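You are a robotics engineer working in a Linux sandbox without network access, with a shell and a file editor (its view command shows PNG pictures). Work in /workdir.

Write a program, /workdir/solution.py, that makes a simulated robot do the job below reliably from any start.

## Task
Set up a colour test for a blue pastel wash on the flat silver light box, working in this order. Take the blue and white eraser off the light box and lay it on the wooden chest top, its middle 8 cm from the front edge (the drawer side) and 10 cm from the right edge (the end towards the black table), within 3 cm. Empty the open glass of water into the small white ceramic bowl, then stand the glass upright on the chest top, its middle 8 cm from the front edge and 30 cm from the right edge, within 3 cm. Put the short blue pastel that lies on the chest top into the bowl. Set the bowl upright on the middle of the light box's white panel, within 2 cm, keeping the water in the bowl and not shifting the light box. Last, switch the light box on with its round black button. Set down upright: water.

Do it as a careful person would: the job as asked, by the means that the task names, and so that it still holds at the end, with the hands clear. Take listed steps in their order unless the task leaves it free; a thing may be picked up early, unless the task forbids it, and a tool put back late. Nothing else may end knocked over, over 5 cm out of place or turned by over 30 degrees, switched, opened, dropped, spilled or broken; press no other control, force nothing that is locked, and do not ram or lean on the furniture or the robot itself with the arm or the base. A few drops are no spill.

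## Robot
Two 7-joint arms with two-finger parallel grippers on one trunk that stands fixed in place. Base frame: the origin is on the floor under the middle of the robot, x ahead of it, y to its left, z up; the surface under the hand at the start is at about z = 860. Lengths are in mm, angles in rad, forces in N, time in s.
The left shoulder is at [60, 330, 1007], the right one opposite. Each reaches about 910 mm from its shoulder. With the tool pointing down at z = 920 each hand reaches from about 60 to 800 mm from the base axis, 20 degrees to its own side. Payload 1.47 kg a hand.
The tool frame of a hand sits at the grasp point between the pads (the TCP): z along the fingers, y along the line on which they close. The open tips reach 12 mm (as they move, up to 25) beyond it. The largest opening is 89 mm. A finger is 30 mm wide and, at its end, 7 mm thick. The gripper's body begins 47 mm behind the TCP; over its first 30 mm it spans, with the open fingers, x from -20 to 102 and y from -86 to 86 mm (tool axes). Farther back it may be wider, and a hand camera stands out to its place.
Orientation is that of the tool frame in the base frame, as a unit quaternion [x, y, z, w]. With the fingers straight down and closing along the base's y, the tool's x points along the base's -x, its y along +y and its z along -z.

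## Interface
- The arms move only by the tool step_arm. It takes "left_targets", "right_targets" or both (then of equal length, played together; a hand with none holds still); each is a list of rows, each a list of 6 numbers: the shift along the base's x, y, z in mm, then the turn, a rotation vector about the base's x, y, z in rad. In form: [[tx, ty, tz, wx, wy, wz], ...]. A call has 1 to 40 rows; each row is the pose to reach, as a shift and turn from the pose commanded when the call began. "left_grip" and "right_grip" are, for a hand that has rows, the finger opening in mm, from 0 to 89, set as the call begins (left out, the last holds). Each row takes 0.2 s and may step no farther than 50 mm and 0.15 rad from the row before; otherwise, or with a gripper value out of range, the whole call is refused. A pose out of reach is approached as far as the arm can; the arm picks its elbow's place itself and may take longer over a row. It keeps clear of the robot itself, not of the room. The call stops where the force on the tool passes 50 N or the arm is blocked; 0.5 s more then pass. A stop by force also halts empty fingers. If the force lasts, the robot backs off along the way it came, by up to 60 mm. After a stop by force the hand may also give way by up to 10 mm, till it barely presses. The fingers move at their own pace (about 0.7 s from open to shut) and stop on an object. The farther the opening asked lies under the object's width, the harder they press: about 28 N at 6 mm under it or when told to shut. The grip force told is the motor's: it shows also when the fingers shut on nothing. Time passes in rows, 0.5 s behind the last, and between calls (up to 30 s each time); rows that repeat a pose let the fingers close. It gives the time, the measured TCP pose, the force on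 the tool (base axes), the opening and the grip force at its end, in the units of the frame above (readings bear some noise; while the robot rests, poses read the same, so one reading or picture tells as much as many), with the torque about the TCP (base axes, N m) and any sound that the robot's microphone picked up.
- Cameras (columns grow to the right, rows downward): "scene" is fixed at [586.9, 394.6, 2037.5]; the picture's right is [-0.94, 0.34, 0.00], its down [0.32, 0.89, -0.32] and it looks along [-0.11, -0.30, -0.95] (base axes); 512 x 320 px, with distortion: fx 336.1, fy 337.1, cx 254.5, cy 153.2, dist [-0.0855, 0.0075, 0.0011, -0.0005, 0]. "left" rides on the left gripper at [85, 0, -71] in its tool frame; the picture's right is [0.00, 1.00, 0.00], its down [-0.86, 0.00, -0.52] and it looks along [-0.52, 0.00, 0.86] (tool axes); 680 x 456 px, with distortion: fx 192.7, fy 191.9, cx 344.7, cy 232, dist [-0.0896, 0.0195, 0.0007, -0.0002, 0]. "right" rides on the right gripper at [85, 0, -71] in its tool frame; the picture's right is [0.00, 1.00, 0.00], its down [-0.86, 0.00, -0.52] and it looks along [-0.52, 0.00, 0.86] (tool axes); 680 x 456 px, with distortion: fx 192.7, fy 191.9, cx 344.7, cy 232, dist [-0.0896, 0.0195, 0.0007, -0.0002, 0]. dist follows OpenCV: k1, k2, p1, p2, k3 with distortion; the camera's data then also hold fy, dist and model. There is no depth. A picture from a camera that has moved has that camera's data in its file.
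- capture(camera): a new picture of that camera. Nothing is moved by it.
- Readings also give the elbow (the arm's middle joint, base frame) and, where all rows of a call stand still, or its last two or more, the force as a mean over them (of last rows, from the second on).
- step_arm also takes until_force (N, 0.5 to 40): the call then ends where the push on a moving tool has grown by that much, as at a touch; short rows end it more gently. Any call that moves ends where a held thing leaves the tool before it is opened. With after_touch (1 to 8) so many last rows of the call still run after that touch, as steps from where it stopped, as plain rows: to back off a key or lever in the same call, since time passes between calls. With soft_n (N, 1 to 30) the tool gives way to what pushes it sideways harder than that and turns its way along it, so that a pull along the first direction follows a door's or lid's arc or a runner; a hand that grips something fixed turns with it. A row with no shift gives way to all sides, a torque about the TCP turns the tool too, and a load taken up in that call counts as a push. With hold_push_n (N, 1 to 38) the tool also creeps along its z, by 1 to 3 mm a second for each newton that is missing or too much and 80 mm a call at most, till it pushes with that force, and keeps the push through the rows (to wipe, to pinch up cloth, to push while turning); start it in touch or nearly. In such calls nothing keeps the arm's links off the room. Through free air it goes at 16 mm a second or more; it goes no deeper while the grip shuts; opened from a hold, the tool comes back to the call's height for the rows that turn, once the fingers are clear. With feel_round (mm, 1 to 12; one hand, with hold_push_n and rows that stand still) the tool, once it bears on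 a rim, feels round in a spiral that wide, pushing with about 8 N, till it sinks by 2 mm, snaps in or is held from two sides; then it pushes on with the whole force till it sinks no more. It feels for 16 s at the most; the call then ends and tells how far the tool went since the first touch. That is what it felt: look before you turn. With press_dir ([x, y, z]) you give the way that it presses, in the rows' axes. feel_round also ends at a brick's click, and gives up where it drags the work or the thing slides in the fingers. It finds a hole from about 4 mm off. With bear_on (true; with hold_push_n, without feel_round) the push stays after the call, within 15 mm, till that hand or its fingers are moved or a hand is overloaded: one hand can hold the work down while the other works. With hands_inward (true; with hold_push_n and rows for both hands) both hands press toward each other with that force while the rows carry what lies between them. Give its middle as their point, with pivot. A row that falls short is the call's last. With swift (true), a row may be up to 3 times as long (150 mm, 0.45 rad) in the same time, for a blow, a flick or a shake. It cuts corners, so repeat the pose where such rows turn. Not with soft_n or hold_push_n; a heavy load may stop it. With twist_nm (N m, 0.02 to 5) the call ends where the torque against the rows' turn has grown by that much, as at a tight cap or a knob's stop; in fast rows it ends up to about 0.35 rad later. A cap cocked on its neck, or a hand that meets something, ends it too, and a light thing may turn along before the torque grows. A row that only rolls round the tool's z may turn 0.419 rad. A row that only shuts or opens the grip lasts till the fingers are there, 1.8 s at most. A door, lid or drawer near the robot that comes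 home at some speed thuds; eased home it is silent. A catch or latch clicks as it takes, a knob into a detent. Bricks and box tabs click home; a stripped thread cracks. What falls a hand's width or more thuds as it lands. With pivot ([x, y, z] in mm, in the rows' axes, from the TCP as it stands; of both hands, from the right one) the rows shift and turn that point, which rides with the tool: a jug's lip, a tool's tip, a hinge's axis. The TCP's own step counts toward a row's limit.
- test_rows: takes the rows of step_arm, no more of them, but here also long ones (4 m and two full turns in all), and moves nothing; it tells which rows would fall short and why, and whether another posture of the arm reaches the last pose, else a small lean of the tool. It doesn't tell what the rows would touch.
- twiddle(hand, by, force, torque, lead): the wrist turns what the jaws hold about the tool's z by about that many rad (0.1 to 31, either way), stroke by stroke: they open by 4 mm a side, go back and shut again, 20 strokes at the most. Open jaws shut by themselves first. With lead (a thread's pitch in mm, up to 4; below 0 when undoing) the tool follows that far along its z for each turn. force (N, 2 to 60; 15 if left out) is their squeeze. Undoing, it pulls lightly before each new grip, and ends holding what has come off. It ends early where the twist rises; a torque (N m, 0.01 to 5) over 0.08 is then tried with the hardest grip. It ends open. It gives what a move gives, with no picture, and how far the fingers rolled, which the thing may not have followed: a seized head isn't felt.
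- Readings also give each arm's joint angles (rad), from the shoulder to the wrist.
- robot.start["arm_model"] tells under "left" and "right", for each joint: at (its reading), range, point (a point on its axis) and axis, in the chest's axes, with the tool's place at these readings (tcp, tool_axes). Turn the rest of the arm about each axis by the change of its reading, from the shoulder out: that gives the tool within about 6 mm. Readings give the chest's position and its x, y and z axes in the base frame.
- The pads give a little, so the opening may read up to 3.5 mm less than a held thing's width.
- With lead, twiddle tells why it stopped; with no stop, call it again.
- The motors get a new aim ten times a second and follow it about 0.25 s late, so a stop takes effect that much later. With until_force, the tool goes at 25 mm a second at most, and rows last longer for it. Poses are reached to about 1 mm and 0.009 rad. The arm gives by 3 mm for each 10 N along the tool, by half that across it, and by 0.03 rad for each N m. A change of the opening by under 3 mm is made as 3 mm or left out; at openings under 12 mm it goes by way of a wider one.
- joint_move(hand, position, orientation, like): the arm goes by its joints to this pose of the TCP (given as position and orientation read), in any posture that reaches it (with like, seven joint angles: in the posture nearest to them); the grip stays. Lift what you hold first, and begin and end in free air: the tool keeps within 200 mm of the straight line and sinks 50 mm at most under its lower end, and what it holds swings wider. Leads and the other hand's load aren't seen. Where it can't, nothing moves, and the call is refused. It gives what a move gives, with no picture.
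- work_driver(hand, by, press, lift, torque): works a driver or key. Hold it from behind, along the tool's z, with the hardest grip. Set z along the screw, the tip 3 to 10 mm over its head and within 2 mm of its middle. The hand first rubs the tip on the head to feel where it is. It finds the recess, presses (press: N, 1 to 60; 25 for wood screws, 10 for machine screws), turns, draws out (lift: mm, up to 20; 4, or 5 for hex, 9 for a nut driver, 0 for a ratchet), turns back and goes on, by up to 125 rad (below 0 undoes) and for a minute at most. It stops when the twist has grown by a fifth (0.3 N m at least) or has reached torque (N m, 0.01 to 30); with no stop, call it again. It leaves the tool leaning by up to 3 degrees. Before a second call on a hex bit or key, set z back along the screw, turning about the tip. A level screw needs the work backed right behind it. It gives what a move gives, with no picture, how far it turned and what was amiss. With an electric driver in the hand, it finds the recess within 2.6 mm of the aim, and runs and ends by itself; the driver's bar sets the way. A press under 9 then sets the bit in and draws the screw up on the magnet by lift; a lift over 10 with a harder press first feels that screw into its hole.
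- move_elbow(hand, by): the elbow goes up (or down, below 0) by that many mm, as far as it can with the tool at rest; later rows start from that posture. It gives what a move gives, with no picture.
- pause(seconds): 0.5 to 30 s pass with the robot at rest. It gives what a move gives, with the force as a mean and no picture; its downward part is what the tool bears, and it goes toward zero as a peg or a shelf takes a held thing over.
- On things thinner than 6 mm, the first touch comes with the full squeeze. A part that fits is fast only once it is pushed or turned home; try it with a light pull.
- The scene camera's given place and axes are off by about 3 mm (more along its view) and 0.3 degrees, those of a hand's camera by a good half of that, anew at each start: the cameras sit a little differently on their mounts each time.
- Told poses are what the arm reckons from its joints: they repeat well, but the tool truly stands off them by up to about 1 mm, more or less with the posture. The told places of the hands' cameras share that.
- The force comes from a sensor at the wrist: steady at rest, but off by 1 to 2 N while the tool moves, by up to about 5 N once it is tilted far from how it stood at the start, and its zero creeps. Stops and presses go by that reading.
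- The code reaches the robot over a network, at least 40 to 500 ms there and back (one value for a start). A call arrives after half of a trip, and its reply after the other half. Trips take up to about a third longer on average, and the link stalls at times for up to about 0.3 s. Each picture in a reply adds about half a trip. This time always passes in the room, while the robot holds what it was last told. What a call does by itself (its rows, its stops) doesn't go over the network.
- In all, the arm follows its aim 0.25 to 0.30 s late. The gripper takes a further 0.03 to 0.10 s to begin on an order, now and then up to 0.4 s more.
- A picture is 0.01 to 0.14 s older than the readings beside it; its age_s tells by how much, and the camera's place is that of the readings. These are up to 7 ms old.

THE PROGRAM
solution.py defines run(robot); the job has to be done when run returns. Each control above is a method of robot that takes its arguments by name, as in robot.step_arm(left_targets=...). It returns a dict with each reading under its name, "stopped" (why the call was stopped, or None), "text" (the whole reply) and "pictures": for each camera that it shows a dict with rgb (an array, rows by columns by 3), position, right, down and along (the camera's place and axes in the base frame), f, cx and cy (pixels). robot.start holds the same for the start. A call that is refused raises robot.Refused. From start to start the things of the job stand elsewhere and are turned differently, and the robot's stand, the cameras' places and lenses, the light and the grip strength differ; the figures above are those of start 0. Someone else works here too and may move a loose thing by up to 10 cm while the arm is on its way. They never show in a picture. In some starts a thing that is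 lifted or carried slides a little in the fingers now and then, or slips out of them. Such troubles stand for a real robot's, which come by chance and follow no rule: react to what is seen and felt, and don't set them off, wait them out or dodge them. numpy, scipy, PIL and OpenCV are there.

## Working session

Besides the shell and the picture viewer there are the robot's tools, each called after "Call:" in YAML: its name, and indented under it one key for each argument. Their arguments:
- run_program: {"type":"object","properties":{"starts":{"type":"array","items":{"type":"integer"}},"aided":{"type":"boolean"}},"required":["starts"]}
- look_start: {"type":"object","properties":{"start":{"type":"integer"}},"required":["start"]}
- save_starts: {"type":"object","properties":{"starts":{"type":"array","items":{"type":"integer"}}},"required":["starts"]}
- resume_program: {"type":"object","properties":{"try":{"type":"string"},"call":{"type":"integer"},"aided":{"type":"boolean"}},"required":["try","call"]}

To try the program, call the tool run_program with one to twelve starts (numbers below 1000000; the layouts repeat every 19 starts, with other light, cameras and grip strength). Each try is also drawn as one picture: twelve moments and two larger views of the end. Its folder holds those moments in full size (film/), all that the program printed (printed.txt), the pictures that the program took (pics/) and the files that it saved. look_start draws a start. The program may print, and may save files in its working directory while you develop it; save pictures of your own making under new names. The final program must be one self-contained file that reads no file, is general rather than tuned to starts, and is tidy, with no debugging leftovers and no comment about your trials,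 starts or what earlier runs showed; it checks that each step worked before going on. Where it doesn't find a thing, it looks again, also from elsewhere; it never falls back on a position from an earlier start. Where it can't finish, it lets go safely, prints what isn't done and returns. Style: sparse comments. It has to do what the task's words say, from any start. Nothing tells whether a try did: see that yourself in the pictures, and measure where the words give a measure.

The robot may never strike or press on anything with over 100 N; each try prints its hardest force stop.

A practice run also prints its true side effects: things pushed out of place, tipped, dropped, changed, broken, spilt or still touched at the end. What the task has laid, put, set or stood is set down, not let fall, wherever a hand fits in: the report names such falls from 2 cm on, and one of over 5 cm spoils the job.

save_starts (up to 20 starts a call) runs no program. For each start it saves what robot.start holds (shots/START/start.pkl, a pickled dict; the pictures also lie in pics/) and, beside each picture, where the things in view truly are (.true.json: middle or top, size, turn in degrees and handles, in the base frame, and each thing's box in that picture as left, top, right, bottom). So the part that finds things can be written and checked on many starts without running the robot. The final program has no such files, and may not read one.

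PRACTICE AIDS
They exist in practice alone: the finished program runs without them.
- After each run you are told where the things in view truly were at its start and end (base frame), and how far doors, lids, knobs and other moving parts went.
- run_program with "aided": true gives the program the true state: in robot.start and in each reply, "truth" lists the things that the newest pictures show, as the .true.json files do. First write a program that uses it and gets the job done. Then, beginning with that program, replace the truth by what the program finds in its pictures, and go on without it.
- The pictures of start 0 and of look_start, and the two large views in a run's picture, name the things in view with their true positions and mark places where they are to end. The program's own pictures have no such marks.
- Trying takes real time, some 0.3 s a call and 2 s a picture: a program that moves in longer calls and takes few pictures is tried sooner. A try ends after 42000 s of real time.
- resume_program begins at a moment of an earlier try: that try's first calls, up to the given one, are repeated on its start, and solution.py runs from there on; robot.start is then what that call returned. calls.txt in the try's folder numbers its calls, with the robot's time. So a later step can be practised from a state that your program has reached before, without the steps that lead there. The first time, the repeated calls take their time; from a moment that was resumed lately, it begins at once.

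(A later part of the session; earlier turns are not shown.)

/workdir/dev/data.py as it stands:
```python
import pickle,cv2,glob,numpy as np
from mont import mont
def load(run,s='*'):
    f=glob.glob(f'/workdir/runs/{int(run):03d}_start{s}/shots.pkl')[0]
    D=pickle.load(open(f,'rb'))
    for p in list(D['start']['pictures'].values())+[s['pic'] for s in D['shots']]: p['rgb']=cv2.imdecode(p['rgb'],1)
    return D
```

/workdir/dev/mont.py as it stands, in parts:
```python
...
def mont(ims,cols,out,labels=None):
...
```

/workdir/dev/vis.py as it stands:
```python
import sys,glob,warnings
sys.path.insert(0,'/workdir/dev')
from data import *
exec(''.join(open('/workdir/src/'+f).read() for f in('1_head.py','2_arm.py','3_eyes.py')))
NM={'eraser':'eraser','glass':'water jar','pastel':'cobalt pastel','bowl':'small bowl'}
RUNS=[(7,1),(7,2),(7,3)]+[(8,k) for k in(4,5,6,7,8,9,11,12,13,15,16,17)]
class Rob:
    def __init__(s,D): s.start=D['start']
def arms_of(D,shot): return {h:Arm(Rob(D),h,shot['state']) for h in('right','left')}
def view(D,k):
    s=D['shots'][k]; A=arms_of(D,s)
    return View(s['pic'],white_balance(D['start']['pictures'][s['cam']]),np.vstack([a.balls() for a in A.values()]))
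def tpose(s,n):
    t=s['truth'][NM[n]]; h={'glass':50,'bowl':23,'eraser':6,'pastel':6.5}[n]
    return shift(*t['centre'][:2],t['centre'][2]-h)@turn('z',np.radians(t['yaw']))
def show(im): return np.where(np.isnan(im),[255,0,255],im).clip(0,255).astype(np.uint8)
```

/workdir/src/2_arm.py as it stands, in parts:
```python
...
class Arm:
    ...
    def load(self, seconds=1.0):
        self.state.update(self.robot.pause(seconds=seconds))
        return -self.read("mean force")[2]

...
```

Call:
run_program:
  starts: [20,21,22,23,24,25,26,30,32,34,35,37]
  aided: true

```text
start 20: the program ran to its end; ended at 347 s after 174 calls; force stops 0; side effects: none; picture: runs/010_start20/film.png
truly, at the start (base frame, mm): eraser middle [469.0, 290.0, 888.0], turned -90.0 degrees; chest top top [534.0, 110.0, 860.0], turned -90.0 degrees; water jar middle [496.0, 7.0, 910.0], turned 92.0 degrees; small bowl middle [484.0, -135.0, 883.0], turned -106.0 degrees; cobalt pastel middle [419.0, -32.0, 866.0], turned 19.0 degrees; light box top top [489.0, 290.0, 882.0], turned -90.0 degrees; light box power button middle [340.0, 125.0, 882.0], slid to -0.0 (shut 0.0, open 2.0); light box middle [480.0, 290.0, 871.0], turned -90.0 degrees; plant sprayer trigger middle [640.0, -201.0, 1040.0], turned to -0.0 degrees (shut 0.0, open 20.0); jar lid middle [650.0, -90.0, 984.0], turned -90.0 degrees; plant sprayer middle [650.0, -230.0, 972.0], turned -70.0 degrees; rice jar middle [650.0, -90.0, 924.0], turned -90.0 degrees
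truly, at the end (base frame, mm): eraser middle [353.0, -222.0, 866.0], turned -88.0 degrees; chest top top [534.0, 110.0, 860.0], turned -90.0 degrees; water jar middle [339.0, -20.0, 910.0], turned 57.0 degrees; small bowl middle [488.0, 289.0, 905.0], turned -104.0 degrees; cobalt pastel middle [491.0, 287.0, 895.0], turned 110.0 degrees; light box top top [489.0, 290.0, 882.0], turned -90.0 degrees; light box power button middle [340.0, 125.0, 882.0], slid to -0.0 (shut 0.0, open 2.0); light box middle [480.0, 290.0, 871.0], turned -90.0 degrees; desk fan vanes middle [570.0, -632.0, 1065.0], turned to 0.0 degrees (shut 0.0, open 180.0)
truly, parts that move: light box power button slides from 0 (shut) to 2 (open) mm: -0 at the start, -0 to 2 on the way, -0 at the end; plant sprayer trigger turns from 0 (shut) to 20 (open) degrees: -0 at the start, -0 to -0 on the way, -0 at the end; desk fan vanes turns from 0 (shut) to 180 (open) degrees: 0 at the start, 0 to 0 on the way, 0 at the end; top chest drawer slides from 0 (shut) to 413 (open) mm: 0 at the start, 0 to 0 on the way, 0 at the end; second chest drawer slides from 0 (shut) to 413 (open) mm: 0 at the start, 0 to 0 on the way, 0 at the end
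The colour test is set up.
real 1763 s, cpu 40 s, 56 shots {'test_rows': 63, 'step_arm': 1467, 'joint_move': 38, 'capture': 114, 'pause': 22}

start 21: the program ran to its end; ended at 329 s after 173 calls; force stops 0; side effects: none; picture: runs/010_start21/film.png
truly, at the start (base frame, mm): eraser middle [469.0, 290.0, 888.0], turned -90.0 degrees; chest top top [534.0, 110.0, 860.0], turned -90.0 degrees; water jar middle [520.0, 0.0, 910.0], turned -90.0 degrees; small bowl middle [496.0, -270.0, 883.0], turned -13.0 degrees; cobalt pastel middle [530.0, -148.0, 866.0], turned 94.0 degrees; light box top top [489.0, 290.0, 882.0], turned -90.0 degrees; light box power button middle [340.0, 125.0, 882.0], slid to -0.0 (shut 0.0, open 2.0); light box middle [480.0, 290.0, 871.0], turned -90.0 degrees; plant sprayer trigger middle [640.0, -201.0, 1040.0], turned to -0.0 degrees (shut 0.0, open 20.0); jar lid middle [650.0, -90.0, 984.0], turned -90.0 degrees; plant sprayer middle [650.0, -230.0, 972.0], turned -70.0 degrees; rice jar middle [650.0, -90.0, 924.0], turned -90.0 degrees
truly, at the end (base frame, mm): eraser middle [353.0, -221.0, 866.0], turned -91.0 degrees; chest top top [534.0, 110.0, 860.0], turned -90.0 degrees; water jar middle [352.0, -18.0, 910.0], turned -106.0 degrees; small bowl middle [489.0, 292.0, 905.0], turned -15.0 degrees; cobalt pastel middle [492.0, 294.0, 895.0], turned 89.0 degrees; light box top top [489.0, 290.0, 882.0], turned -90.0 degrees; light box power button middle [340.0, 125.0, 882.0], slid to -0.0 (shut 0.0, open 2.0); light box middle [480.0, 290.0, 871.0], turned -90.0 degrees; desk fan vanes middle [570.0, -632.0, 1065.0], turned to 0.0 degrees (shut 0.0, open 180.0)
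truly, parts that move: light box power button slides from 0 (shut) to 2 (open) mm: -0 at the start, -0 to 1.1 on the way, -0 at the end; plant sprayer trigger turns from 0 (shut) to 20 (open) degrees: -0 at the start, -0 to -0 on the way, -0 at the end; desk fan vanes turns from 0 (shut) to 180 (open) degrees: 0 at the start, 0 to 0 on the way, 0 at the end; top chest drawer slides from 0 (shut) to 413 (open) mm: 0 at the start, 0 to 0 on the way, 0 at the end; second chest drawer slides from 0 (shut) to 413 (open) mm: 0 at the start, 0 to 0 on the way, 0 at the end; desk fan speed dial turns from 0 (shut) to 120 (open) degrees: 0 at the start, 0 to 0 on the way, 0 at the end
The colour test is set up.
real 1741 s, cpu 63 s, 56 shots {'test_rows': 75, 'step_arm': 1439, 'joint_move': 17, 'capture': 77, 'pause': 18}

start 22: the program ran to its end; ended at 360 s after 175 calls; force stops 0; side effects: none; picture: runs/010_start22/film.png
truly, at the start (base frame, mm): eraser middle [469.0, 240.0, 888.0], turned -90.0 degrees; chest top top [534.0, 60.0, 860.0], turned -90.0 degrees; water jar middle [347.0, -28.0, 910.0], turned -92.0 degrees; small bowl middle [490.0, -308.0, 883.0], turned 57.0 degrees; cobalt pastel middle [507.0, -33.0, 866.0], turned -37.0 degrees; light box top top [489.0, 240.0, 882.0], turned -90.0 degrees; light box power button middle [340.0, 75.0, 882.0], slid to -0.0 (shut 0.0, open 2.0); light box middle [480.0, 240.0, 871.0], turned -90.0 degrees; plant sprayer trigger middle [639.0, -251.0, 1040.0], turned to -0.0 degrees (shut 0.0, open 20.0); jar lid middle [650.0, -140.0, 984.0], turned -90.0 degrees
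truly, at the end (base frame, mm): eraser middle [356.0, -268.0, 866.0], turned -38.0 degrees; chest top top [534.0, 60.0, 860.0], turned -90.0 degrees; water jar middle [355.0, -66.0, 910.0], turned -126.0 degrees; small bowl middle [491.0, 242.0, 905.0], turned 56.0 degrees; light box top top [489.0, 240.0, 882.0], turned -90.0 degrees; light box power button middle [340.0, 75.0, 882.0], slid to -0.0 (shut 0.0, open 2.0); light box middle [480.0, 240.0, 871.0], turned -90.0 degrees
truly, parts that move: light box power button slides from 0 (shut) to 2 (open) mm: -0 at the start, -0 to 1.5 on the way, -0 at the end; plant sprayer trigger turns from 0 (shut) to 20 (open) degrees: -0 at the start, -0 to -0 on the way, -0 at the end; top chest drawer slides from 0 (shut) to 413 (open) mm: 0 at the start, 0 to 0 on the way, 0 at the end; second chest drawer slides from 0 (shut) to 413 (open) mm: 0 at the start, 0 to 0 on the way, 0 at the end; desk fan vanes turns from 0 (shut) to 180 (open) degrees: 0 at the start, 0 to 0 on the way, 0 at the end; desk fan speed dial turns from 0 (shut) to 120 (open) degrees: 0 at the start, 0 to 0 on the way, 0 at the end
The colour test is set up.
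real 1760 s, cpu 77 s, 56 shots {'test_rows': 86, 'step_arm': 1404, 'joint_move': 22, 'capture': 90, 'pause': 20}

start 23: the program ran to its end; ended at 366 s after 193 calls; force stops 0; side effects: none; picture: runs/010_start23/film.png
truly, at the start (base frame, mm): eraser middle [419.0, 240.0, 888.0], turned -90.0 degrees; chest top top [484.0, 60.0, 860.0], turned -90.0 degrees; water jar middle [562.0, -30.0, 910.0], turned -91.0 degrees; small bowl middle [455.0, -246.0, 883.0], turned 13.0 degrees; cobalt pastel middle [249.0, -179.0, 866.0], turned 114.0 degrees; light box top top [439.0, 240.0, 882.0], turned -90.0 degrees; light box power button middle [290.0, 75.0, 882.0], slid to -0.0 (shut 0.0, open 2.0); light box middle [430.0, 240.0, 871.0], turned -90.0 degrees; plant sprayer trigger middle [589.0, -251.0, 1040.0], turned to -0.0 degrees (shut 0.0, open 20.0); jar lid middle [600.0, -140.0, 984.0], turned -90.0 degrees; plant sprayer middle [600.0, -280.0, 972.0], turned -70.0 degrees; rice jar middle [600.0, -140.0, 924.0], turned -90.0 degrees
truly, at the end (base frame, mm): eraser middle [305.0, -268.0, 866.0], turned -89.0 degrees; chest top top [484.0, 60.0, 860.0], turned -90.0 degrees; water jar middle [305.0, -70.0, 910.0], turned -108.0 degrees; small bowl middle [439.0, 243.0, 905.0], turned -22.0 degrees; light box top top [439.0, 240.0, 882.0], turned -90.0 degrees; light box middle [430.0, 240.0, 871.0], turned -90.0 degrees; plant sprayer trigger middle [589.0, -251.0, 1040.0], turned to -0.0 degrees (shut 0.0, open 20.0); desk fan vanes middle [520.0, -682.0, 1065.0], turned to 0.0 degrees (shut 0.0, open 180.0)
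truly, parts that move: light box power button slides from 0 (shut) to 2 (open) mm: -0 at the start, -0 to 2 on the way, -0 at the end; plant sprayer trigger turns from 0 (shut) to 20 (open) degrees: -0 at the start, -0 to -0 on the way, -0 at the end; desk fan vanes turns from 0 (shut) to 180 (open) degrees: 0 at the start, 0 to 0 on the way, 0 at the end; top chest drawer slides from 0 (shut) to 413 (open) mm: 0 at the start, 0 to 0 on the way, 0 at the end
Trying to lay the eraser on the chest top: the eraser is no longer where it was.
The colour test is set up.
real 1738 s, cpu 57 s, 64 shots {'test_rows': 66, 'step_arm': 1430, 'joint_move': 21, 'capture': 96, 'pause': 18}

start 24: the program ran to its end; ended at 384 s after 180 calls; force stops 0; side effects: none; picture: runs/010_start24/film.png
truly, at the start (base frame, mm): eraser middle [419.0, 290.0, 888.0], turned -90.0 degrees; chest top top [484.0, 110.0, 860.0], turned -90.0 degrees; water jar middle [565.0, -2.0, 910.0], turned 93.0 degrees; small bowl middle [425.0, -183.0, 883.0], turned 73.0 degrees; cobalt pastel middle [499.0, -13.0, 866.0], turned 105.0 degrees; light box top top [439.0, 290.0, 882.0], turned -90.0 degrees; light box power button middle [290.0, 125.0, 882.0], slid to -0.0 (shut 0.0, open 2.0); light box middle [430.0, 290.0, 871.0], turned -90.0 degrees; plant sprayer trigger middle [590.0, -201.0, 1040.0], turned to -0.0 degrees (shut 0.0, open 20.0); jar lid middle [600.0, -90.0, 984.0], turned -90.0 degrees; plant sprayer middle [600.0, -230.0, 972.0], turned -70.0 degrees; rice jar middle [600.0, -90.0, 924.0], turned -90.0 degrees
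truly, at the end (base frame, mm): eraser middle [305.0, -217.0, 866.0], turned -90.0 degrees; chest top top [484.0, 110.0, 860.0], turned -90.0 degrees; water jar middle [306.0, -16.0, 910.0], turned 58.0 degrees; small bowl middle [441.0, 293.0, 905.0], turned 91.0 degrees; light box top top [439.0, 290.0, 882.0], turned -90.0 degrees; light box middle [430.0, 290.0, 871.0], turned -90.0 degrees; desk fan vanes middle [520.0, -632.0, 1065.0], turned to 0.0 degrees (shut 0.0, open 180.0); plant sprayer trigger middle [590.0, -201.0, 1040.0], turned to -0.0 degrees (shut 0.0, open 20.0)
truly, parts that move: light box power button slides from 0 (shut) to 2 (open) mm: -0 at the start, -0 to 2 on the way, -0 at the end; plant sprayer trigger turns from 0 (shut) to 20 (open) degrees: -0 at the start, -0 to -0 on the way, -0 at the end; desk fan vanes turns from 0 (shut) to 180 (open) degrees: 0 at the start, 0 to 0 on the way, 0 at the end; top chest drawer slides from 0 (shut) to 413 (open) mm: 0 at the start, 0 to 0 on the way, 0 at the end; second chest drawer slides from 0 (shut) to 413 (open) mm: 0 at the start, 0 to 0 on the way, 0 at the end
The colour test is set up.
real 1841 s, cpu 52 s, 59 shots {'test_rows': 63, 'step_arm': 1563, 'joint_move': 14, 'capture': 94, 'pause': 20}

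start 25: the program ran to its end; ended at 345 s after 174 calls; force stops 0; side effects: none; picture: runs/010_start25/film.png
truly, at the start (base frame, mm): eraser middle [469.0, 290.0, 888.0], turned -90.0 degrees; chest top top [534.0, 110.0, 860.0], turned -90.0 degrees; water jar middle [520.0, 0.0, 910.0], turned -90.0 degrees; small bowl middle [510.0, -241.0, 883.0], turned -138.0 degrees; cobalt pastel middle [308.0, -99.0, 866.0], turned -49.0 degrees; light box top top [489.0, 290.0, 882.0], turned -90.0 degrees; light box power button middle [340.0, 125.0, 882.0], slid to -0.0 (shut 0.0, open 2.0); light box middle [480.0, 290.0, 871.0], turned -90.0 degrees; plant sprayer trigger middle [639.0, -201.0, 1040.0], turned to -0.0 degrees (shut 0.0, open 20.0); jar lid middle [650.0, -90.0, 984.0], turned -90.0 degrees; plant sprayer middle [650.0, -230.0, 972.0], turned -70.0 degrees; top chest drawer middle [467.0, 110.0, 756.0], slid to 0.0 (shut 0.0, open 413.0); rice jar middle [650.0, -90.0, 924.0], turned -90.0 degrees
truly, at the end (base frame, mm): eraser middle [354.0, -218.0, 866.0], turned -91.0 degrees; chest top top [534.0, 110.0, 860.0], turned -90.0 degrees; water jar middle [361.0, -6.0, 910.0], turned -141.0 degrees; small bowl middle [489.0, 289.0, 905.0], turned -143.0 degrees; light box top top [489.0, 290.0, 882.0], turned -90.0 degrees; light box power button middle [340.0, 125.0, 882.0], slid to -0.0 (shut 0.0, open 2.0); light box middle [480.0, 290.0, 871.0], turned -90.0 degrees; desk fan vanes middle [570.0, -632.0, 1065.0], turned to 0.0 degrees (shut 0.0, open 180.0)
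truly, parts that move: light box power button slides from 0 (shut) to 2 (open) mm: -0 at the start, -0 to 2 on the way, -0 at the end; plant sprayer trigger turns from 0 (shut) to 20 (open) degrees: -0 at the start, -0 to -0 on the way, -0 at the end; top chest drawer slides from 0 (shut) to 413 (open) mm: 0 at the start, 0 to 0 on the way, 0 at the end; desk fan vanes turns from 0 (shut) to 180 (open) degrees: 0 at the start, 0 to 0 on the way, 0 at the end; second chest drawer slides from 0 (shut) to 413 (open) mm: 0 at the start, 0 to 0 on the way, 0 at the end; desk fan speed dial turns from 0 (shut) to 120 (open) degrees: 0 at the start, 0 to 0 on the way, 0 at the end
The colour test is set up.
real 1612 s, cpu 60 s, 56 shots {'test_rows': 83, 'step_arm': 1282, 'joint_move': 21, 'capture': 84, 'pause': 17}

start 26: the program ran to its end; ended at 342 s after 170 calls; force stops 0; side effects: something was spilt; picture: runs/010_start26/film.png
truly, at the start (base frame, mm): eraser middle [419.0, 240.0, 888.0], turned -90.0 degrees; chest top top [484.0, 60.0, 860.0], turned -90.0 degrees; water jar middle [282.0, -130.0, 910.0], turned 117.0 degrees; small bowl middle [436.0, -193.0, 883.0], turned -111.0 degrees; cobalt pastel middle [383.0, -47.0, 866.0], turned -158.0 degrees; light box top top [439.0, 240.0, 882.0], turned -90.0 degrees; light box power button middle [290.0, 75.0, 882.0], slid to -0.0 (shut 0.0, open 2.0); light box middle [430.0, 240.0, 871.0], turned -90.0 degrees; plant sprayer trigger middle [589.0, -251.0, 1040.0], turned to -0.0 degrees (shut 0.0, open 20.0); jar lid middle [600.0, -140.0, 984.0], turned -90.0 degrees; plant sprayer middle [600.0, -280.0, 972.0], turned -70.0 degrees; rice jar middle [600.0, -140.0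, 924.0], turned -90.0 degrees; light box plug middle [748.0, 120.0, 1000.0], turned -90.0 degrees
truly, at the end (base frame, mm): eraser middle [305.0, -271.0, 866.0], turned -89.0 degrees; chest top top [484.0, 60.0, 860.0], turned -90.0 degrees; water jar middle [292.0, -69.0, 910.0], turned 134.0 degrees; small bowl middle [440.0, 236.0, 905.0], turned -109.0 degrees; light box top top [439.0, 240.0, 882.0], turned -90.0 degrees; light box middle [430.0, 240.0, 871.0], turned -90.0 degrees; plant sprayer trigger middle [589.0, -251.0, 1040.0], turned to -0.0 degrees (shut 0.0, open 20.0); desk fan vanes middle [520.0, -682.0, 1065.0], turned to 0.0 degrees (shut 0.0, open 180.0)
truly, parts that move: light box power button slides from 0 (shut) to 2 (open) mm: -0 at the start, -0 to 2 on the way, -0 at the end; plant sprayer trigger turns from 0 (shut) to 20 (open) degrees: -0 at the start, -0 to -0 on the way, -0 at the end; desk fan vanes turns from 0 (shut) to 180 (open) degrees: 0 at the start, 0 to 0 on the way, 0 at the end; top chest drawer slides from 0 (shut) to 413 (open) mm: 0 at the start, 0 to 0 on the way, 0 at the end
The colour test is set up.
real 1828 s, cpu 54 s, 56 shots {'test_rows': 55, 'step_arm': 1544, 'joint_move': 27, 'capture': 76, 'pause': 16}

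start 30: the program ran to its end; ended at 371 s after 174 calls; force stops 0; side effects: none; picture: runs/010_start30/film.png
truly, at the start (base frame, mm): eraser middle [519.0, 290.0, 888.0], turned -90.0 degrees; chest top top [584.0, 110.0, 860.0], turned -90.0 degrees; water jar middle [601.0, -29.0, 910.0], turned -87.0 degrees; small bowl middle [496.0, -249.0, 883.0], turned -80.0 degrees; cobalt pastel middle [488.0, -159.0, 866.0], turned -8.0 degrees; light box top top [539.0, 290.0, 882.0], turned -90.0 degrees; light box power button middle [390.0, 125.0, 882.0], slid to -0.0 (shut 0.0, open 2.0); light box middle [530.0, 290.0, 871.0], turned -90.0 degrees; plant sprayer trigger middle [690.0, -201.0, 1040.0], turned to -0.0 degrees (shut 0.0, open 20.0); jar lid middle [700.0, -90.0, 984.0], turned -90.0 degrees; plant sprayer middle [700.0, -230.0, 972.0], turned -70.0 degrees
truly, at the end (base frame, mm): eraser middle [399.0, -214.0, 866.0], turned -55.0 degrees; chest top top [584.0, 110.0, 860.0], turned -90.0 degrees; water jar middle [404.0, -15.0, 910.0], turned -111.0 degrees; small bowl middle [539.0, 293.0, 905.0], turned -66.0 degrees; light box top top [539.0, 290.0, 882.0], turned -90.0 degrees; light box power button middle [390.0, 125.0, 882.0], slid to -0.0 (shut 0.0, open 2.0); light box middle [530.0, 290.0, 871.0], turned -90.0 degrees
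truly, parts that move: light box power button slides from 0 (shut) to 2 (open) mm: -0 at the start, -0 to 2 on the way, -0 at the end; plant sprayer trigger turns from 0 (shut) to 20 (open) degrees: -0 at the start, -0 to -0 on the way, -0 at the end; top chest drawer slides from 0 (shut) to 413 (open) mm: 0 at the start, 0 to 0 on the way, 0 at the end; second chest drawer slides from 0 (shut) to 413 (open) mm: 0 at the start, 0 to 0 on the way, 0 at the end; third chest drawer slides from 0 (shut) to 413 (open) mm: 0 at the start, 0 to 0 on the way, 0 at the end; desk fan vanes turns from 0 (shut) to 180 (open) degrees: 0 at the start, 0 to 0 on the way, 0 at the end; desk fan speed dial turns from 0 (shut) to 120 (open) degrees: 0 at the start, 0 to 0 on the way, 0 at the end
The colour test is set up.
real 1820 s, cpu 56 s, 56 shots {'test_rows': 88, 'step_arm': 1475, 'joint_move': 25, 'capture': 93, 'pause': 22}

start 32: the program ran to its end; ended at 342 s after 194 calls; force stops 0; side effects: none; picture: runs/010_start32/film.png
truly, at the start (base frame, mm): eraser middle [469.0, 240.0, 888.0], turned -90.0 degrees; chest top top [534.0, 60.0, 860.0], turned -90.0 degrees; water jar middle [556.0, -170.0, 910.0], turned -177.0 degrees; small bowl middle [430.0, -180.0, 883.0], turned -90.0 degrees; cobalt pastel middle [615.0, -21.0, 866.0], turned 29.0 degrees; light box top top [489.0, 240.0, 882.0], turned -90.0 degrees; light box power button middle [340.0, 75.0, 882.0], slid to -0.0 (shut 0.0, open 2.0); light box middle [480.0, 240.0, 871.0], turned -90.0 degrees; plant sprayer trigger middle [640.0, -251.0, 1040.0], turned to -0.0 degrees (shut 0.0, open 20.0); jar lid middle [650.0, -140.0, 984.0], turned -90.0 degrees
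truly, at the end (base frame, mm): eraser middle [356.0, -265.0, 866.0], turned -106.0 degrees; chest top top [534.0, 60.0, 860.0], turned -90.0 degrees; water jar middle [355.0, -68.0, 910.0], turned -160.0 degrees; small bowl middle [492.0, 239.0, 905.0], turned -87.0 degrees; light box top top [489.0, 240.0, 882.0], turned -90.0 degrees; light box power button middle [340.0, 75.0, 882.0], slid to -0.0 (shut 0.0, open 2.0); light box middle [480.0, 240.0, 871.0], turned -90.0 degrees
truly, parts that move: light box power button slides from 0 (shut) to 2 (open) mm: -0 at the start, -0 to 1.3 on the way, -0 at the end; plant sprayer trigger turns from 0 (shut) to 20 (open) degrees: -0 at the start, -0 to -0 on the way, -0 at the end; top chest drawer slides from 0 (shut) to 413 (open) mm: 0 at the start, 0 to 0 on the way, 0 at the end; second chest drawer slides from 0 (shut) to 413 (open) mm: 0 at the start, 0 to 0 on the way, 0 at the end
Trying to empty the glass into the bowl: the bowl has been moved.
The colour test is set up.
real 1639 s, cpu 54 s, 64 shots {'test_rows': 57, 'step_arm': 1376, 'joint_move': 20, 'capture': 80, 'pause': 16}

start 34: the program ran to its end; ended at 301 s after 171 calls; force stops 0; side effects: none; picture: runs/010_start34/film.png
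truly, at the start (base frame, mm): eraser middle [419.0, 290.0, 888.0], turned -90.0 degrees; chest top top [484.0, 110.0, 860.0], turned -90.0 degrees; water jar middle [655.0, 11.0, 910.0], turned -7.0 degrees; small bowl middle [420.0, -165.0, 883.0], turned -76.0 degrees; cobalt pastel middle [376.0, 37.0, 866.0], turned 162.0 degrees; light box top top [439.0, 290.0, 882.0], turned -90.0 degrees; light box power button middle [290.0, 125.0, 882.0], slid to -0.0 (shut 0.0, open 2.0); light box middle [430.0, 290.0, 871.0], turned -90.0 degrees; plant sprayer trigger middle [590.0, -201.0, 1040.0], turned to -0.0 degrees (shut 0.0, open 20.0); jar lid middle [600.0, -90.0, 984.0], turned -90.0 degrees; plant sprayer middle [600.0, -230.0, 972.0], turned -70.0 degrees; rice jar middle [600.0, -90.0, 924.0], turned -90.0 degrees; light box plug middle [748.0, 170.0, 1000.0], turned -90.0 degrees
truly, at the end (base frame, mm): eraser middle [305.0, -219.0, 866.0], turned -91.0 degrees; chest top top [484.0, 110.0, 860.0], turned -90.0 degrees; water jar middle [293.0, -25.0, 910.0], turned -41.0 degrees; small bowl middle [442.0, 294.0, 905.0], turned -76.0 degrees; light box top top [439.0, 290.0, 882.0], turned -90.0 degrees; light box middle [430.0, 290.0, 871.0], turned -90.0 degrees; desk fan vanes middle [520.0, -632.0, 1065.0], turned to 0.0 degrees (shut 0.0, open 180.0); plant sprayer trigger middle [590.0, -201.0, 1040.0], turned to -0.0 degrees (shut 0.0, open 20.0)
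truly, parts that move: light box power button slides from 0 (shut) to 2 (open) mm: -0 at the start, -0 to 1.2 on the way, -0 at the end; plant sprayer trigger turns from 0 (shut) to 20 (open) degrees: -0 at the start, -0 to -0 on the way, -0 at the end; desk fan vanes turns from 0 (shut) to 180 (open) degrees: 0 at the start, 0 to 0 on the way, 0 at the end; top chest drawer slides from 0 (shut) to 413 (open) mm: 0 at the start, 0 to 0 on the way, 0 at the end; second chest drawer slides from 0 (shut) to 413 (open) mm: 0 at the start, 0 to 0 on the way, 0 at the end
The colour test is set up.
real 1291 s, cpu 37 s, 56 shots {'test_rows': 47, 'step_arm': 1081, 'joint_move': 15, 'capture': 82, 'pause': 18}

start 35: the program ran to its end; ended at 340 s after 178 calls; force stops 0; side effects: none; picture: runs/010_start35/film.png
truly, at the start (base frame, mm): eraser middle [519.0, 290.0, 888.0], turned -90.0 degrees; chest top top [584.0, 110.0, 860.0], turned -90.0 degrees; water jar middle [570.0, 0.0, 910.0], turned -90.0 degrees; small bowl middle [480.0, -130.0, 883.0], turned -90.0 degrees; cobalt pastel middle [635.0, -69.0, 866.0], turned -30.0 degrees; light box top top [539.0, 290.0, 882.0], turned -90.0 degrees; light box power button middle [390.0, 125.0, 882.0], slid to -0.0 (shut 0.0, open 2.0); light box middle [530.0, 290.0, 871.0], turned -90.0 degrees; plant sprayer trigger middle [690.0, -201.0, 1040.0], turned to -0.0 degrees (shut 0.0, open 20.0); jar lid middle [700.0, -90.0, 984.0], turned -90.0 degrees; plant sprayer middle [700.0, -230.0, 972.0], turned -70.0 degrees; rice jar middle [700.0, -90.0, 924.0], turned -90.0 degrees
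truly, at the end (base frame, mm): eraser middle [408.0, -217.0, 866.0], turned -107.0 degrees; chest top top [584.0, 110.0, 860.0], turned -90.0 degrees; water jar middle [407.0, -19.0, 910.0], turned -106.0 degrees; small bowl middle [538.0, 293.0, 905.0], turned -89.0 degrees; light box top top [539.0, 290.0, 882.0], turned -90.0 degrees; light box power button middle [390.0, 125.0, 882.0], slid to -0.0 (shut 0.0, open 2.0); light box middle [530.0, 290.0, 871.0], turned -90.0 degrees
truly, parts that move: light box power button slides from 0 (shut) to 2 (open) mm: -0 at the start, -0 to 2 on the way, -0 at the end; plant sprayer trigger turns from 0 (shut) to 20 (open) degrees: -0 at the start, -0 to -0 on the way, -0 at the end; top chest drawer slides from 0 (shut) to 413 (open) mm: 0 at the start, 0 to 0 on the way, 0 at the end; second chest drawer slides from 0 (shut) to 413 (open) mm: 0 at the start, 0 to 0 on the way, 0 at the end; third chest drawer slides from 0 (shut) to 413 (open) mm: 0 at the start, 0 to 0 on the way, 0 at the end
The colour test is set up.
real 1527 s, cpu 43 s, 56 shots {'test_rows': 62, 'step_arm': 1274, 'joint_move': 19, 'capture': 89, 'pause': 20}

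start 37: the program ran to its end; ended at 391 s after 173 calls; force stops 0; side effects: none; picture: runs/010_start37/film.png
truly, at the start (base frame, mm): eraser middle [469.0, 290.0, 888.0], turned -90.0 degrees; chest top top [534.0, 110.0, 860.0], turned -90.0 degrees; water jar middle [405.0, -47.0, 910.0], turned -161.0 degrees; small bowl middle [484.0, -259.0, 883.0], turned 76.0 degrees; cobalt pastel middle [329.0, -150.0, 866.0], turned 176.0 degrees; light box top top [489.0, 290.0, 882.0], turned -90.0 degrees; light box power button middle [340.0, 125.0, 882.0], slid to -0.0 (shut 0.0, open 2.0); light box middle [480.0, 290.0, 871.0], turned -90.0 degrees; plant sprayer trigger middle [639.0, -201.0, 1040.0], turned to -0.0 degrees (shut 0.0, open 20.0); jar lid middle [650.0, -90.0, 984.0], turned -90.0 degrees; plant sprayer middle [650.0, -230.0, 972.0], turned -70.0 degrees; rice jar middle [650.0, -90.0, 924.0], turned -90.0 degrees
truly, at the end (base frame, mm): eraser middle [363.0, -218.0, 866.0], turned -22.0 degrees; chest top top [534.0, 110.0, 860.0], turned -90.0 degrees; water jar middle [353.0, -16.0, 910.0], turned -178.0 degrees; small bowl middle [489.0, 289.0, 905.0], turned 92.0 degrees; light box top top [489.0, 290.0, 882.0], turned -90.0 degrees; light box power button middle [340.0, 125.0, 882.0], slid to -0.0 (shut 0.0, open 2.0); light box middle [480.0, 290.0, 871.0], turned -90.0 degrees; desk fan vanes middle [570.0, -632.0, 1065.0], turned to 0.0 degrees (shut 0.0, open 180.0)
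truly, parts that move: light box power button slides from 0 (shut) to 2 (open) mm: -0 at the start, -0 to 1.5 on the way, -0 at the end; plant sprayer trigger turns from 0 (shut) to 20 (open) degrees: -0 at the start, -0 to -0 on the way, -0 at the end; desk fan vanes turns from 0 (shut) to 180 (open) degrees: 0 at the start, 0 to 0 on the way, 0 at the end; top chest drawer slides from 0 (shut) to 413 (open) mm: 0 at the start, 0 to 0 on the way, 0 at the end; second chest drawer slides from 0 (shut) to 413 (open) mm: 0 at the start, 0 to 0 on the way, 0 at the end; desk fan speed dial turns from 0 (shut) to 120 (open) degrees: 0 at the start, 0 to 0 on the way, 0 at the end
The colour test is set up.
real 1701 s, cpu 60 s, 56 shots {'test_rows': 74, 'step_arm': 1366, 'joint_move': 20, 'capture': 99, 'pause': 19}
```

```bash
cd /workdir; grep -n "empty_glass\|TRUE water\|LOAD\|HELD\|TINT\|SPOT bowl 1\|TRUE small" runs/010_start26/log.txt | grep -v shot | cut -c1-230; for s in 20 21 22 23 24 25 26 30 32 34 35 37; do echo $s $(grep "LOAD\|TINT" runs/010_start$s/log.txt); done
```

```text
56:50 t 110.3 work/empty_glass/bring_to_bowl/take/go l [310.3, -82.4, 979.3] F [-0.4, 0.4, 0.2] M [-0.02, -0.04, 0.09] w 88.3 0.1 q [0.8, -0.0, -0.1, 2.3, 1.1, 1.1, -2.1] 
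60:53 t 113.1 work/empty_glass/bring_to_bowl/take/close_in/go l [296.4, -105.0, 959.2] F [-0.7, 0.6, 0.1] M [-0.06, -0.05, 0.12] w 88.3 0.1 q [0.8, 0.0, -0.1, 2.3, 1.2, 1.0, -2.1] 
63:55 t 116.3 work/empty_glass/bring_to_bowl/take/close_in/feel l [282.1, -129.7, 939.0] F [-0.4, 0.7, 0.2] M [-0.05, -0.04, 0.1] w 88.3 0.0 q [0.8, 0.1, -0.0, 2.3, 1.3, 1.0, -2.1] 
67:58 t 118.7 work/empty_glass/bring_to_bowl/take/grip l [282.4, -129.5, 939.3] F [-0.4, 0.8, 0.7] M [-0.1, -0.12, 0.12] w 73.2 23.8 q [0.8, 0.1, -0.0, 2.3, 1.3, 1.0, -2.1] 
68:60 t 123.5 work/empty_glass/bring_to_bowl/carry/go l [282.5, -129.4, 985.2] F [-0.4, 0.6, -2.5] M [-0.08, -0.03, 0.08] w 73.2 22.8 q [0.8, -0.0, -0.0, 2.2, 1.2, 1.0, -2.0] 
69:     TRUE water jar [282.0, -130.0, 956.0] yaw 117.0 tilt 0
71:     HELD 0.54 [-1. -1.  2.]
72:62 t 127.5 work/empty_glass/bring_to_bowl/carry/go l [363.9, -105.8, 985.0] F [-0.1, -0.2, -2.0] M [0.04, 0.0, 0.02] w 73.2 22.5 q [0.8, -0.1, 0.0, 2.4, 1.5, 0.5, -1.9] 
73:     TRUE water jar [364.0, -107.0, 955.0] yaw 151.0 tilt 0
75:     HELD 0.48 [-1. -1. -0.]
77:     SPOT bowl 1 [0.56] ([434.0, -191.0, 860.0], 0) err 2.5
78:65 t 133.9 work/empty_glass/tip/go l [378.8, -174.2, 1000.2] F [0.3, 0.1, -2.4] M [-0.05, -0.01, -0.01] w 73.2 23.2 q [0.8, 0.1, 0.1, 1.9, 0.4, 0.7, -0.0] 
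79:     TRUE water jar [361.0, -169.0, 977.0] yaw -168.0 tilt 40
81:     SPOT bowl 1 [0.56] ([436.0, -193.0, 860.0], 0) err 0.4
82:67 t 136.0 work/empty_glass/load/load l [378.8, -174.2, 1000.2] F [0.2, 0.1, -2.5] M [-0.07, -0.02, 0.0] w 73.2 23.2 q [0.8, 0.1, 0.1, 1.9, 0.4, 0.7, -0.0] 
83:     LOAD 2.50
84:68 t 143.2 work/empty_glass/tip/go l [382.5, -193.1, 983.1] F [-0.1, 0.1, -2.8] M [-0.05, -0.07, 0.02] w 73.2 23.3 q [0.8, 0.3, 0.1, 1.8, 0.5, 0.9, 0.3] 
85:     TRUE water jar [357.0, -195.0, 968.0] yaw -136.0 tilt 62
86:69 t 150.5 work/empty_glass/tip/go l [395.4, -205.9, 975.7] F [-0.3, 0.5, -2.1] M [-0.05, -0.1, 0.06] w 73.2 22.6 q [0.7, 0.4, 0.1, 1.7, 0.8, 0.9, 0.5] 
87:     TRUE water jar [369.0, -217.0, 972.0] yaw -83.0 tilt 84
88:70 t 157.8 work/empty_glass/tip/go l [414.1, -207.2, 975.9] F [-0.3, 0.8, -1.7] M [-0.03, -0.06, 0.07] w 73.2 22.9 q [0.6, 0.4, 0.1, 1.8, 1.3, 0.9, 0.5] 
89:     TRUE water jar [393.0, -226.0, 983.0] yaw -16.0 tilt 106
90:71 t 159.9 work/empty_glass/load/load l [414.1, -207.3, 975.9] F [-0.2, 0.5, -1.7] M [-0.02, -0.06, 0.06] w 73.2 23.0 q [0.6, 0.4, 0.1, 1.8, 1.3, 0.9, 0.5] 
91:     LOAD 1.62
92:72 t 162.1 work/empty_glass/load/load l [414.1, -207.3, 975.9] F [-0.2, 0.6, -1.6] M [-0.02, -0.06, 0.06] w 73.2 23.4 q [0.6, 0.4, 0.1, 1.8, 1.3, 0.9, 0.5] 
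93:     LOAD 1.63
94:73 t 166.5 work/empty_glass/tip/go l [379.0, -174.1, 1000.4] F [0.0, -0.2, -2.1] M [-0.05, -0.05, 0.01] w 73.2 23.2 q [0.8, 0.1, 0.1, 1.9, 0.4, 0.7, -0.1] 
95:     TRUE water jar [361.0, -169.0, 977.0] yaw -168.0 tilt 40
96:74 t 168.2 work/empty_glass/load/load l [378.5, -173.9, 1000.5] F [0.0, -0.3, -1.8] M [0.01, -0.04, 0.01] w 73.2 23.0 q [0.8, 0.1, 0.1, 1.9, 0.4, 0.7, -0.1] 
97:     LOAD 1.84
99:     TINT 0.076
100:76 t 172.5 work/empty_glass/tip/go l [362.9, -102.1, 985.1] F [-0.2, 0.2, -1.8] M [-0.05, -0.01, 0.03] w 73.2 23.1 q [0.8, -0.1, 0.0, 2.4, 1.5, 0.5, -1.9] 
101:     TRUE water jar [363.0, -103.0, 956.0] yaw 152.0 tilt 0
102:78 t 174.2 work/empty_glass/put/carry/go l [362.6, -102.4, 985.0] F [-0.2, 0.2, -1.6] M [-0.03, 0.0, 0.03] w 73.2 22.5 q [0.8, -0.1, 0.0, 2.4, 1.5, 0.5, -1.9] 
104:     HELD 0.41 [-2. -1.  0.]
105:80 t 177.5 work/empty_glass/put/carry/go l [291.5, -67.8, 984.6] F [-0.2, 0.3, -2.0] M [-0.08, 0.0, 0.04] w 73.2 23.7 q [0.8, -0.3, -0.0, 2.5, 1.3, 0.8, -2.0] 
106:     TRUE water jar [291.0, -69.0, 955.0] yaw 134.0 tilt 0
108:     HELD 0.54 [-1. -1. -0.]
110:83 t 181.1 work/empty_glass/put/set_down/go l [291.8, -68.4, 959.3] F [-0.4, 0.1, -1.8] M [-0.04, -0.03, 0.05] w 73.2 22.8 q [0.8, -0.2, -0.0, 2.5, 1.4, 0.8, -2.1] 
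111:     TRUE water jar [291.0, -70.0, 930.0] yaw 134.0 tilt 0
112:84 t 184.3 work/empty_glass/put/set_down/feel l [292.1, -68.5, 939.4] F [0.0, 0.2, 0.0] M [0.02, -0.05, 0.04] w 73.2 23.5 q [0.8, -0.2, -0.0, 2.5, 1.5, 0.8, -2.1] stopped in row 13 (left hand): the force on the tool changed by
113:     TRUE water jar [292.0, -69.0, 910.0] yaw 134.0 tilt 0
114:85 t 185.8 work/empty_glass/put/set_down/release/grip l [292.1, -68.5, 939.4] F [-0.2, 0.3, 0.1] M [-0.03, -0.02, 0.05] w 88.7 0.1 q [0.8, -0.2, -0.0, 2.5, 1.5, 0.8, -2.1] 
115:86 t 188.0 work/empty_glass/put/set_down/release l [295.1, -57.5, 998.1] F [-0.5, 0.7, -0.1] M [-0.09, -0.03, 0.09] w 88.7 0.2 q [0.8, -0.3, -0.0, 2.5, 1.3, 0.8, -1.9] 
147:     SPOT bowl 1 [0.59] ([439.0, -196.0, 860.0], 0) err 4.6
172:     SPOT bowl 1 [0.54] ([437.0, -192.0, 860.0], 0) err 1.5
176:     SPOT bowl 1 [0.53] ([436.0, -192.0, 860.0], 0) err 0.8
179:     SPOT bowl 1 [0.54] ([436.0, -194.0, 860.0], 0) err 1.3
183:     TRUE small bowl [438.0, -191.0, 928.0] yaw -109.0 tilt 1
185:     TRUE small bowl [439.0, 237.0, 928.0] yaw -109.0 tilt 0
188:     TRUE small bowl [440.0, 236.0, 905.0] yaw -109.0 tilt 0
20 LOAD 2.54 LOAD 1.97 LOAD 1.96 LOAD 1.85 TINT 0.086
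21 LOAD 2.65 LOAD 1.38 LOAD 1.38 LOAD 1.68 TINT 0.080
22 LOAD 2.16 LOAD 3.48 LOAD 3.49 LOAD 1.63 TINT 0.081
23 LOAD 1.44 LOAD 3.45 LOAD 3.43 LOAD 1.00 TINT 0.083
24 LOAD 2.13 LOAD 1.05 LOAD 1.02 LOAD 1.05 LOAD 1.47 TINT 0.079
25 LOAD 2.02 LOAD 2.21 LOAD 2.20 LOAD 1.15 TINT 0.076
26 LOAD 2.50 LOAD 1.62 LOAD 1.63 LOAD 1.84 TINT 0.076
30 LOAD 1.30 LOAD 0.80 LOAD 0.81 LOAD 1.04 TINT 0.082
32 LOAD 2.27 LOAD 1.60 LOAD 1.58 LOAD 1.45 TINT 0.087
34 LOAD 2.40 LOAD 1.55 LOAD 1.55 LOAD 1.82 TINT 0.083
35 LOAD 2.61 LOAD 1.51 LOAD 1.50 LOAD 1.87 TINT 0.084
37 LOAD 2.46 LOAD 2.65 LOAD 2.64 LOAD 2.28 TINT 0.079
```

View /workdir/runs/010_start26/film.png

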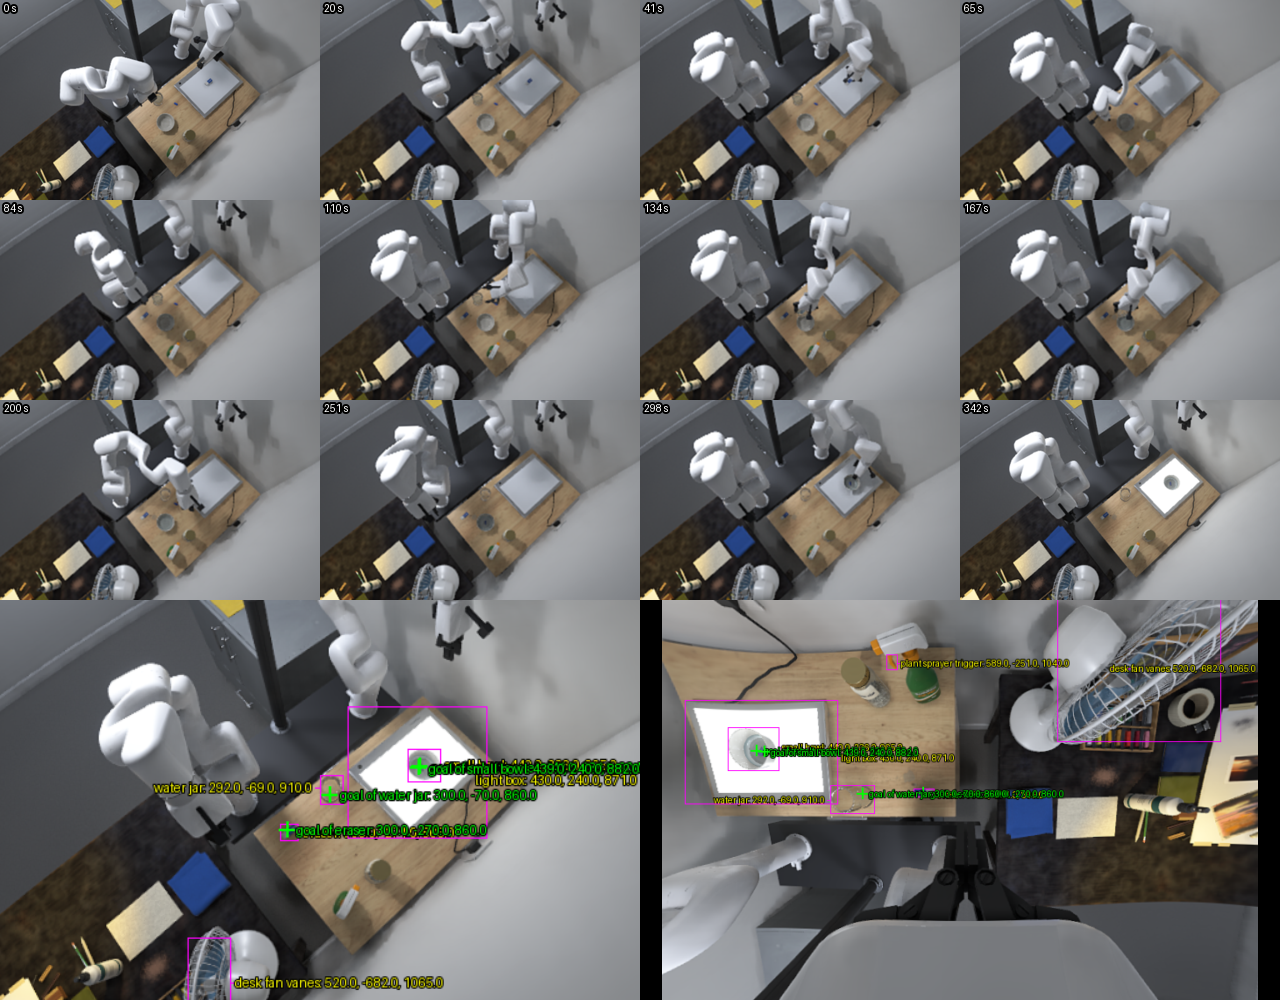

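```bash
cd /workdir/dev && python -c "
from vis import *
D=load(10,26); S=D['shots']
for k,s in enumerate(S): print(k,s['cam'][0],s['call'],s['stack'][5:-5],end='; ')
ks=[k for k,s in enumerate(S) if s['call'] in (66,75,79)]
sv=[k for k,s in enumerate(S) if 'survey' in s['stack']]
ks+= [sv[9],sv[14],sv[24]]
mont([S[k]['pic']['rgb'] for k in ks],3,'/tmp/a.png',ks)
"
```

```text
0 r 7 survey; 1 l 8 survey; 2 r 10 survey; 3 r 12 survey; 4 r 14 survey; 5 l 20 move/take/close_in/confirm; 6 r 21 move/take/close_in/watch_others; 7 l 23 move/take/close_in/confirm; 8 r 25 move/take/close_in/watch_others; 9 r 30 move/put/watch_others; 10 r 38 survey; 11 l 39 survey; 12 r 41 survey; 13 r 43 survey; 14 r 45 survey; 15 l 51 empty_glass/bring_to_bowl/take/close_in/confirm; 16 r 52 empty_glass/bring_to_bowl/take/close_in/watch_others; 17 l 54 empty_glass/bring_to_bowl/take/close_in/confirm; 18 l 56 empty_glass/bring_to_bowl/take/close_in/confirm; 19 r 57 empty_glass/bring_to_bowl/take/close_in/watch_others; 20 l 61 empty_glass/bring_to_bowl/carry/check_glass; 21 l 63 empty_glass/bring_to_bowl/carry/check_glass; 22 l 64 empty_glass/bring_to_bowl/bowl_shift; 23 l 66 empty_glass/bowl_shift; 24 l 75 empty_glass; 25 l 79 empty_glass/put/carry/check_glass; 26 l 81 empty_glass/put/carry/check_glass; 27 r 82 empty_glass/put/watch_others; 28 r 89 survey; 29 l 90 survey; 30 r 92 survey; 31 r 94 survey; 32 r 96 survey; 33 r 102 sink_pastel/bring_to_bowl/take/close_in/confirm; 34 l 103 sink_pastel/bring_to_bowl/take/close_in/watch_others; 35 r 105 sink_pastel/bring_to_bowl/take/close_in/confirm; 36 l 107 sink_pastel/bring_to_bowl/take/close_in/watch_others; 37 r 112 sink_pastel/bring_to_bowl/bowl_shift; 38 r 120 survey; 39 l 121 survey; 40 r 123 survey; 41 r 125 survey; 42 r 127 survey; 43 l 133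 move/take/close_in/confirm; 44 r 134 move/take/close_in/watch_others; 45 l 136 move/take/close_in/confirm; 46 l 138 move/take/close_in/confirm; 47 r 139 move/take/close_in/watch_others; 48 r 144 move/put/watch_others; 49 r 151 survey; 50 l 152 survey; 51 r 154 survey; 52 r 156 survey; 53 r 158 survey; 54 r 164 switch_on; 55 r 168 switch_on; 
```

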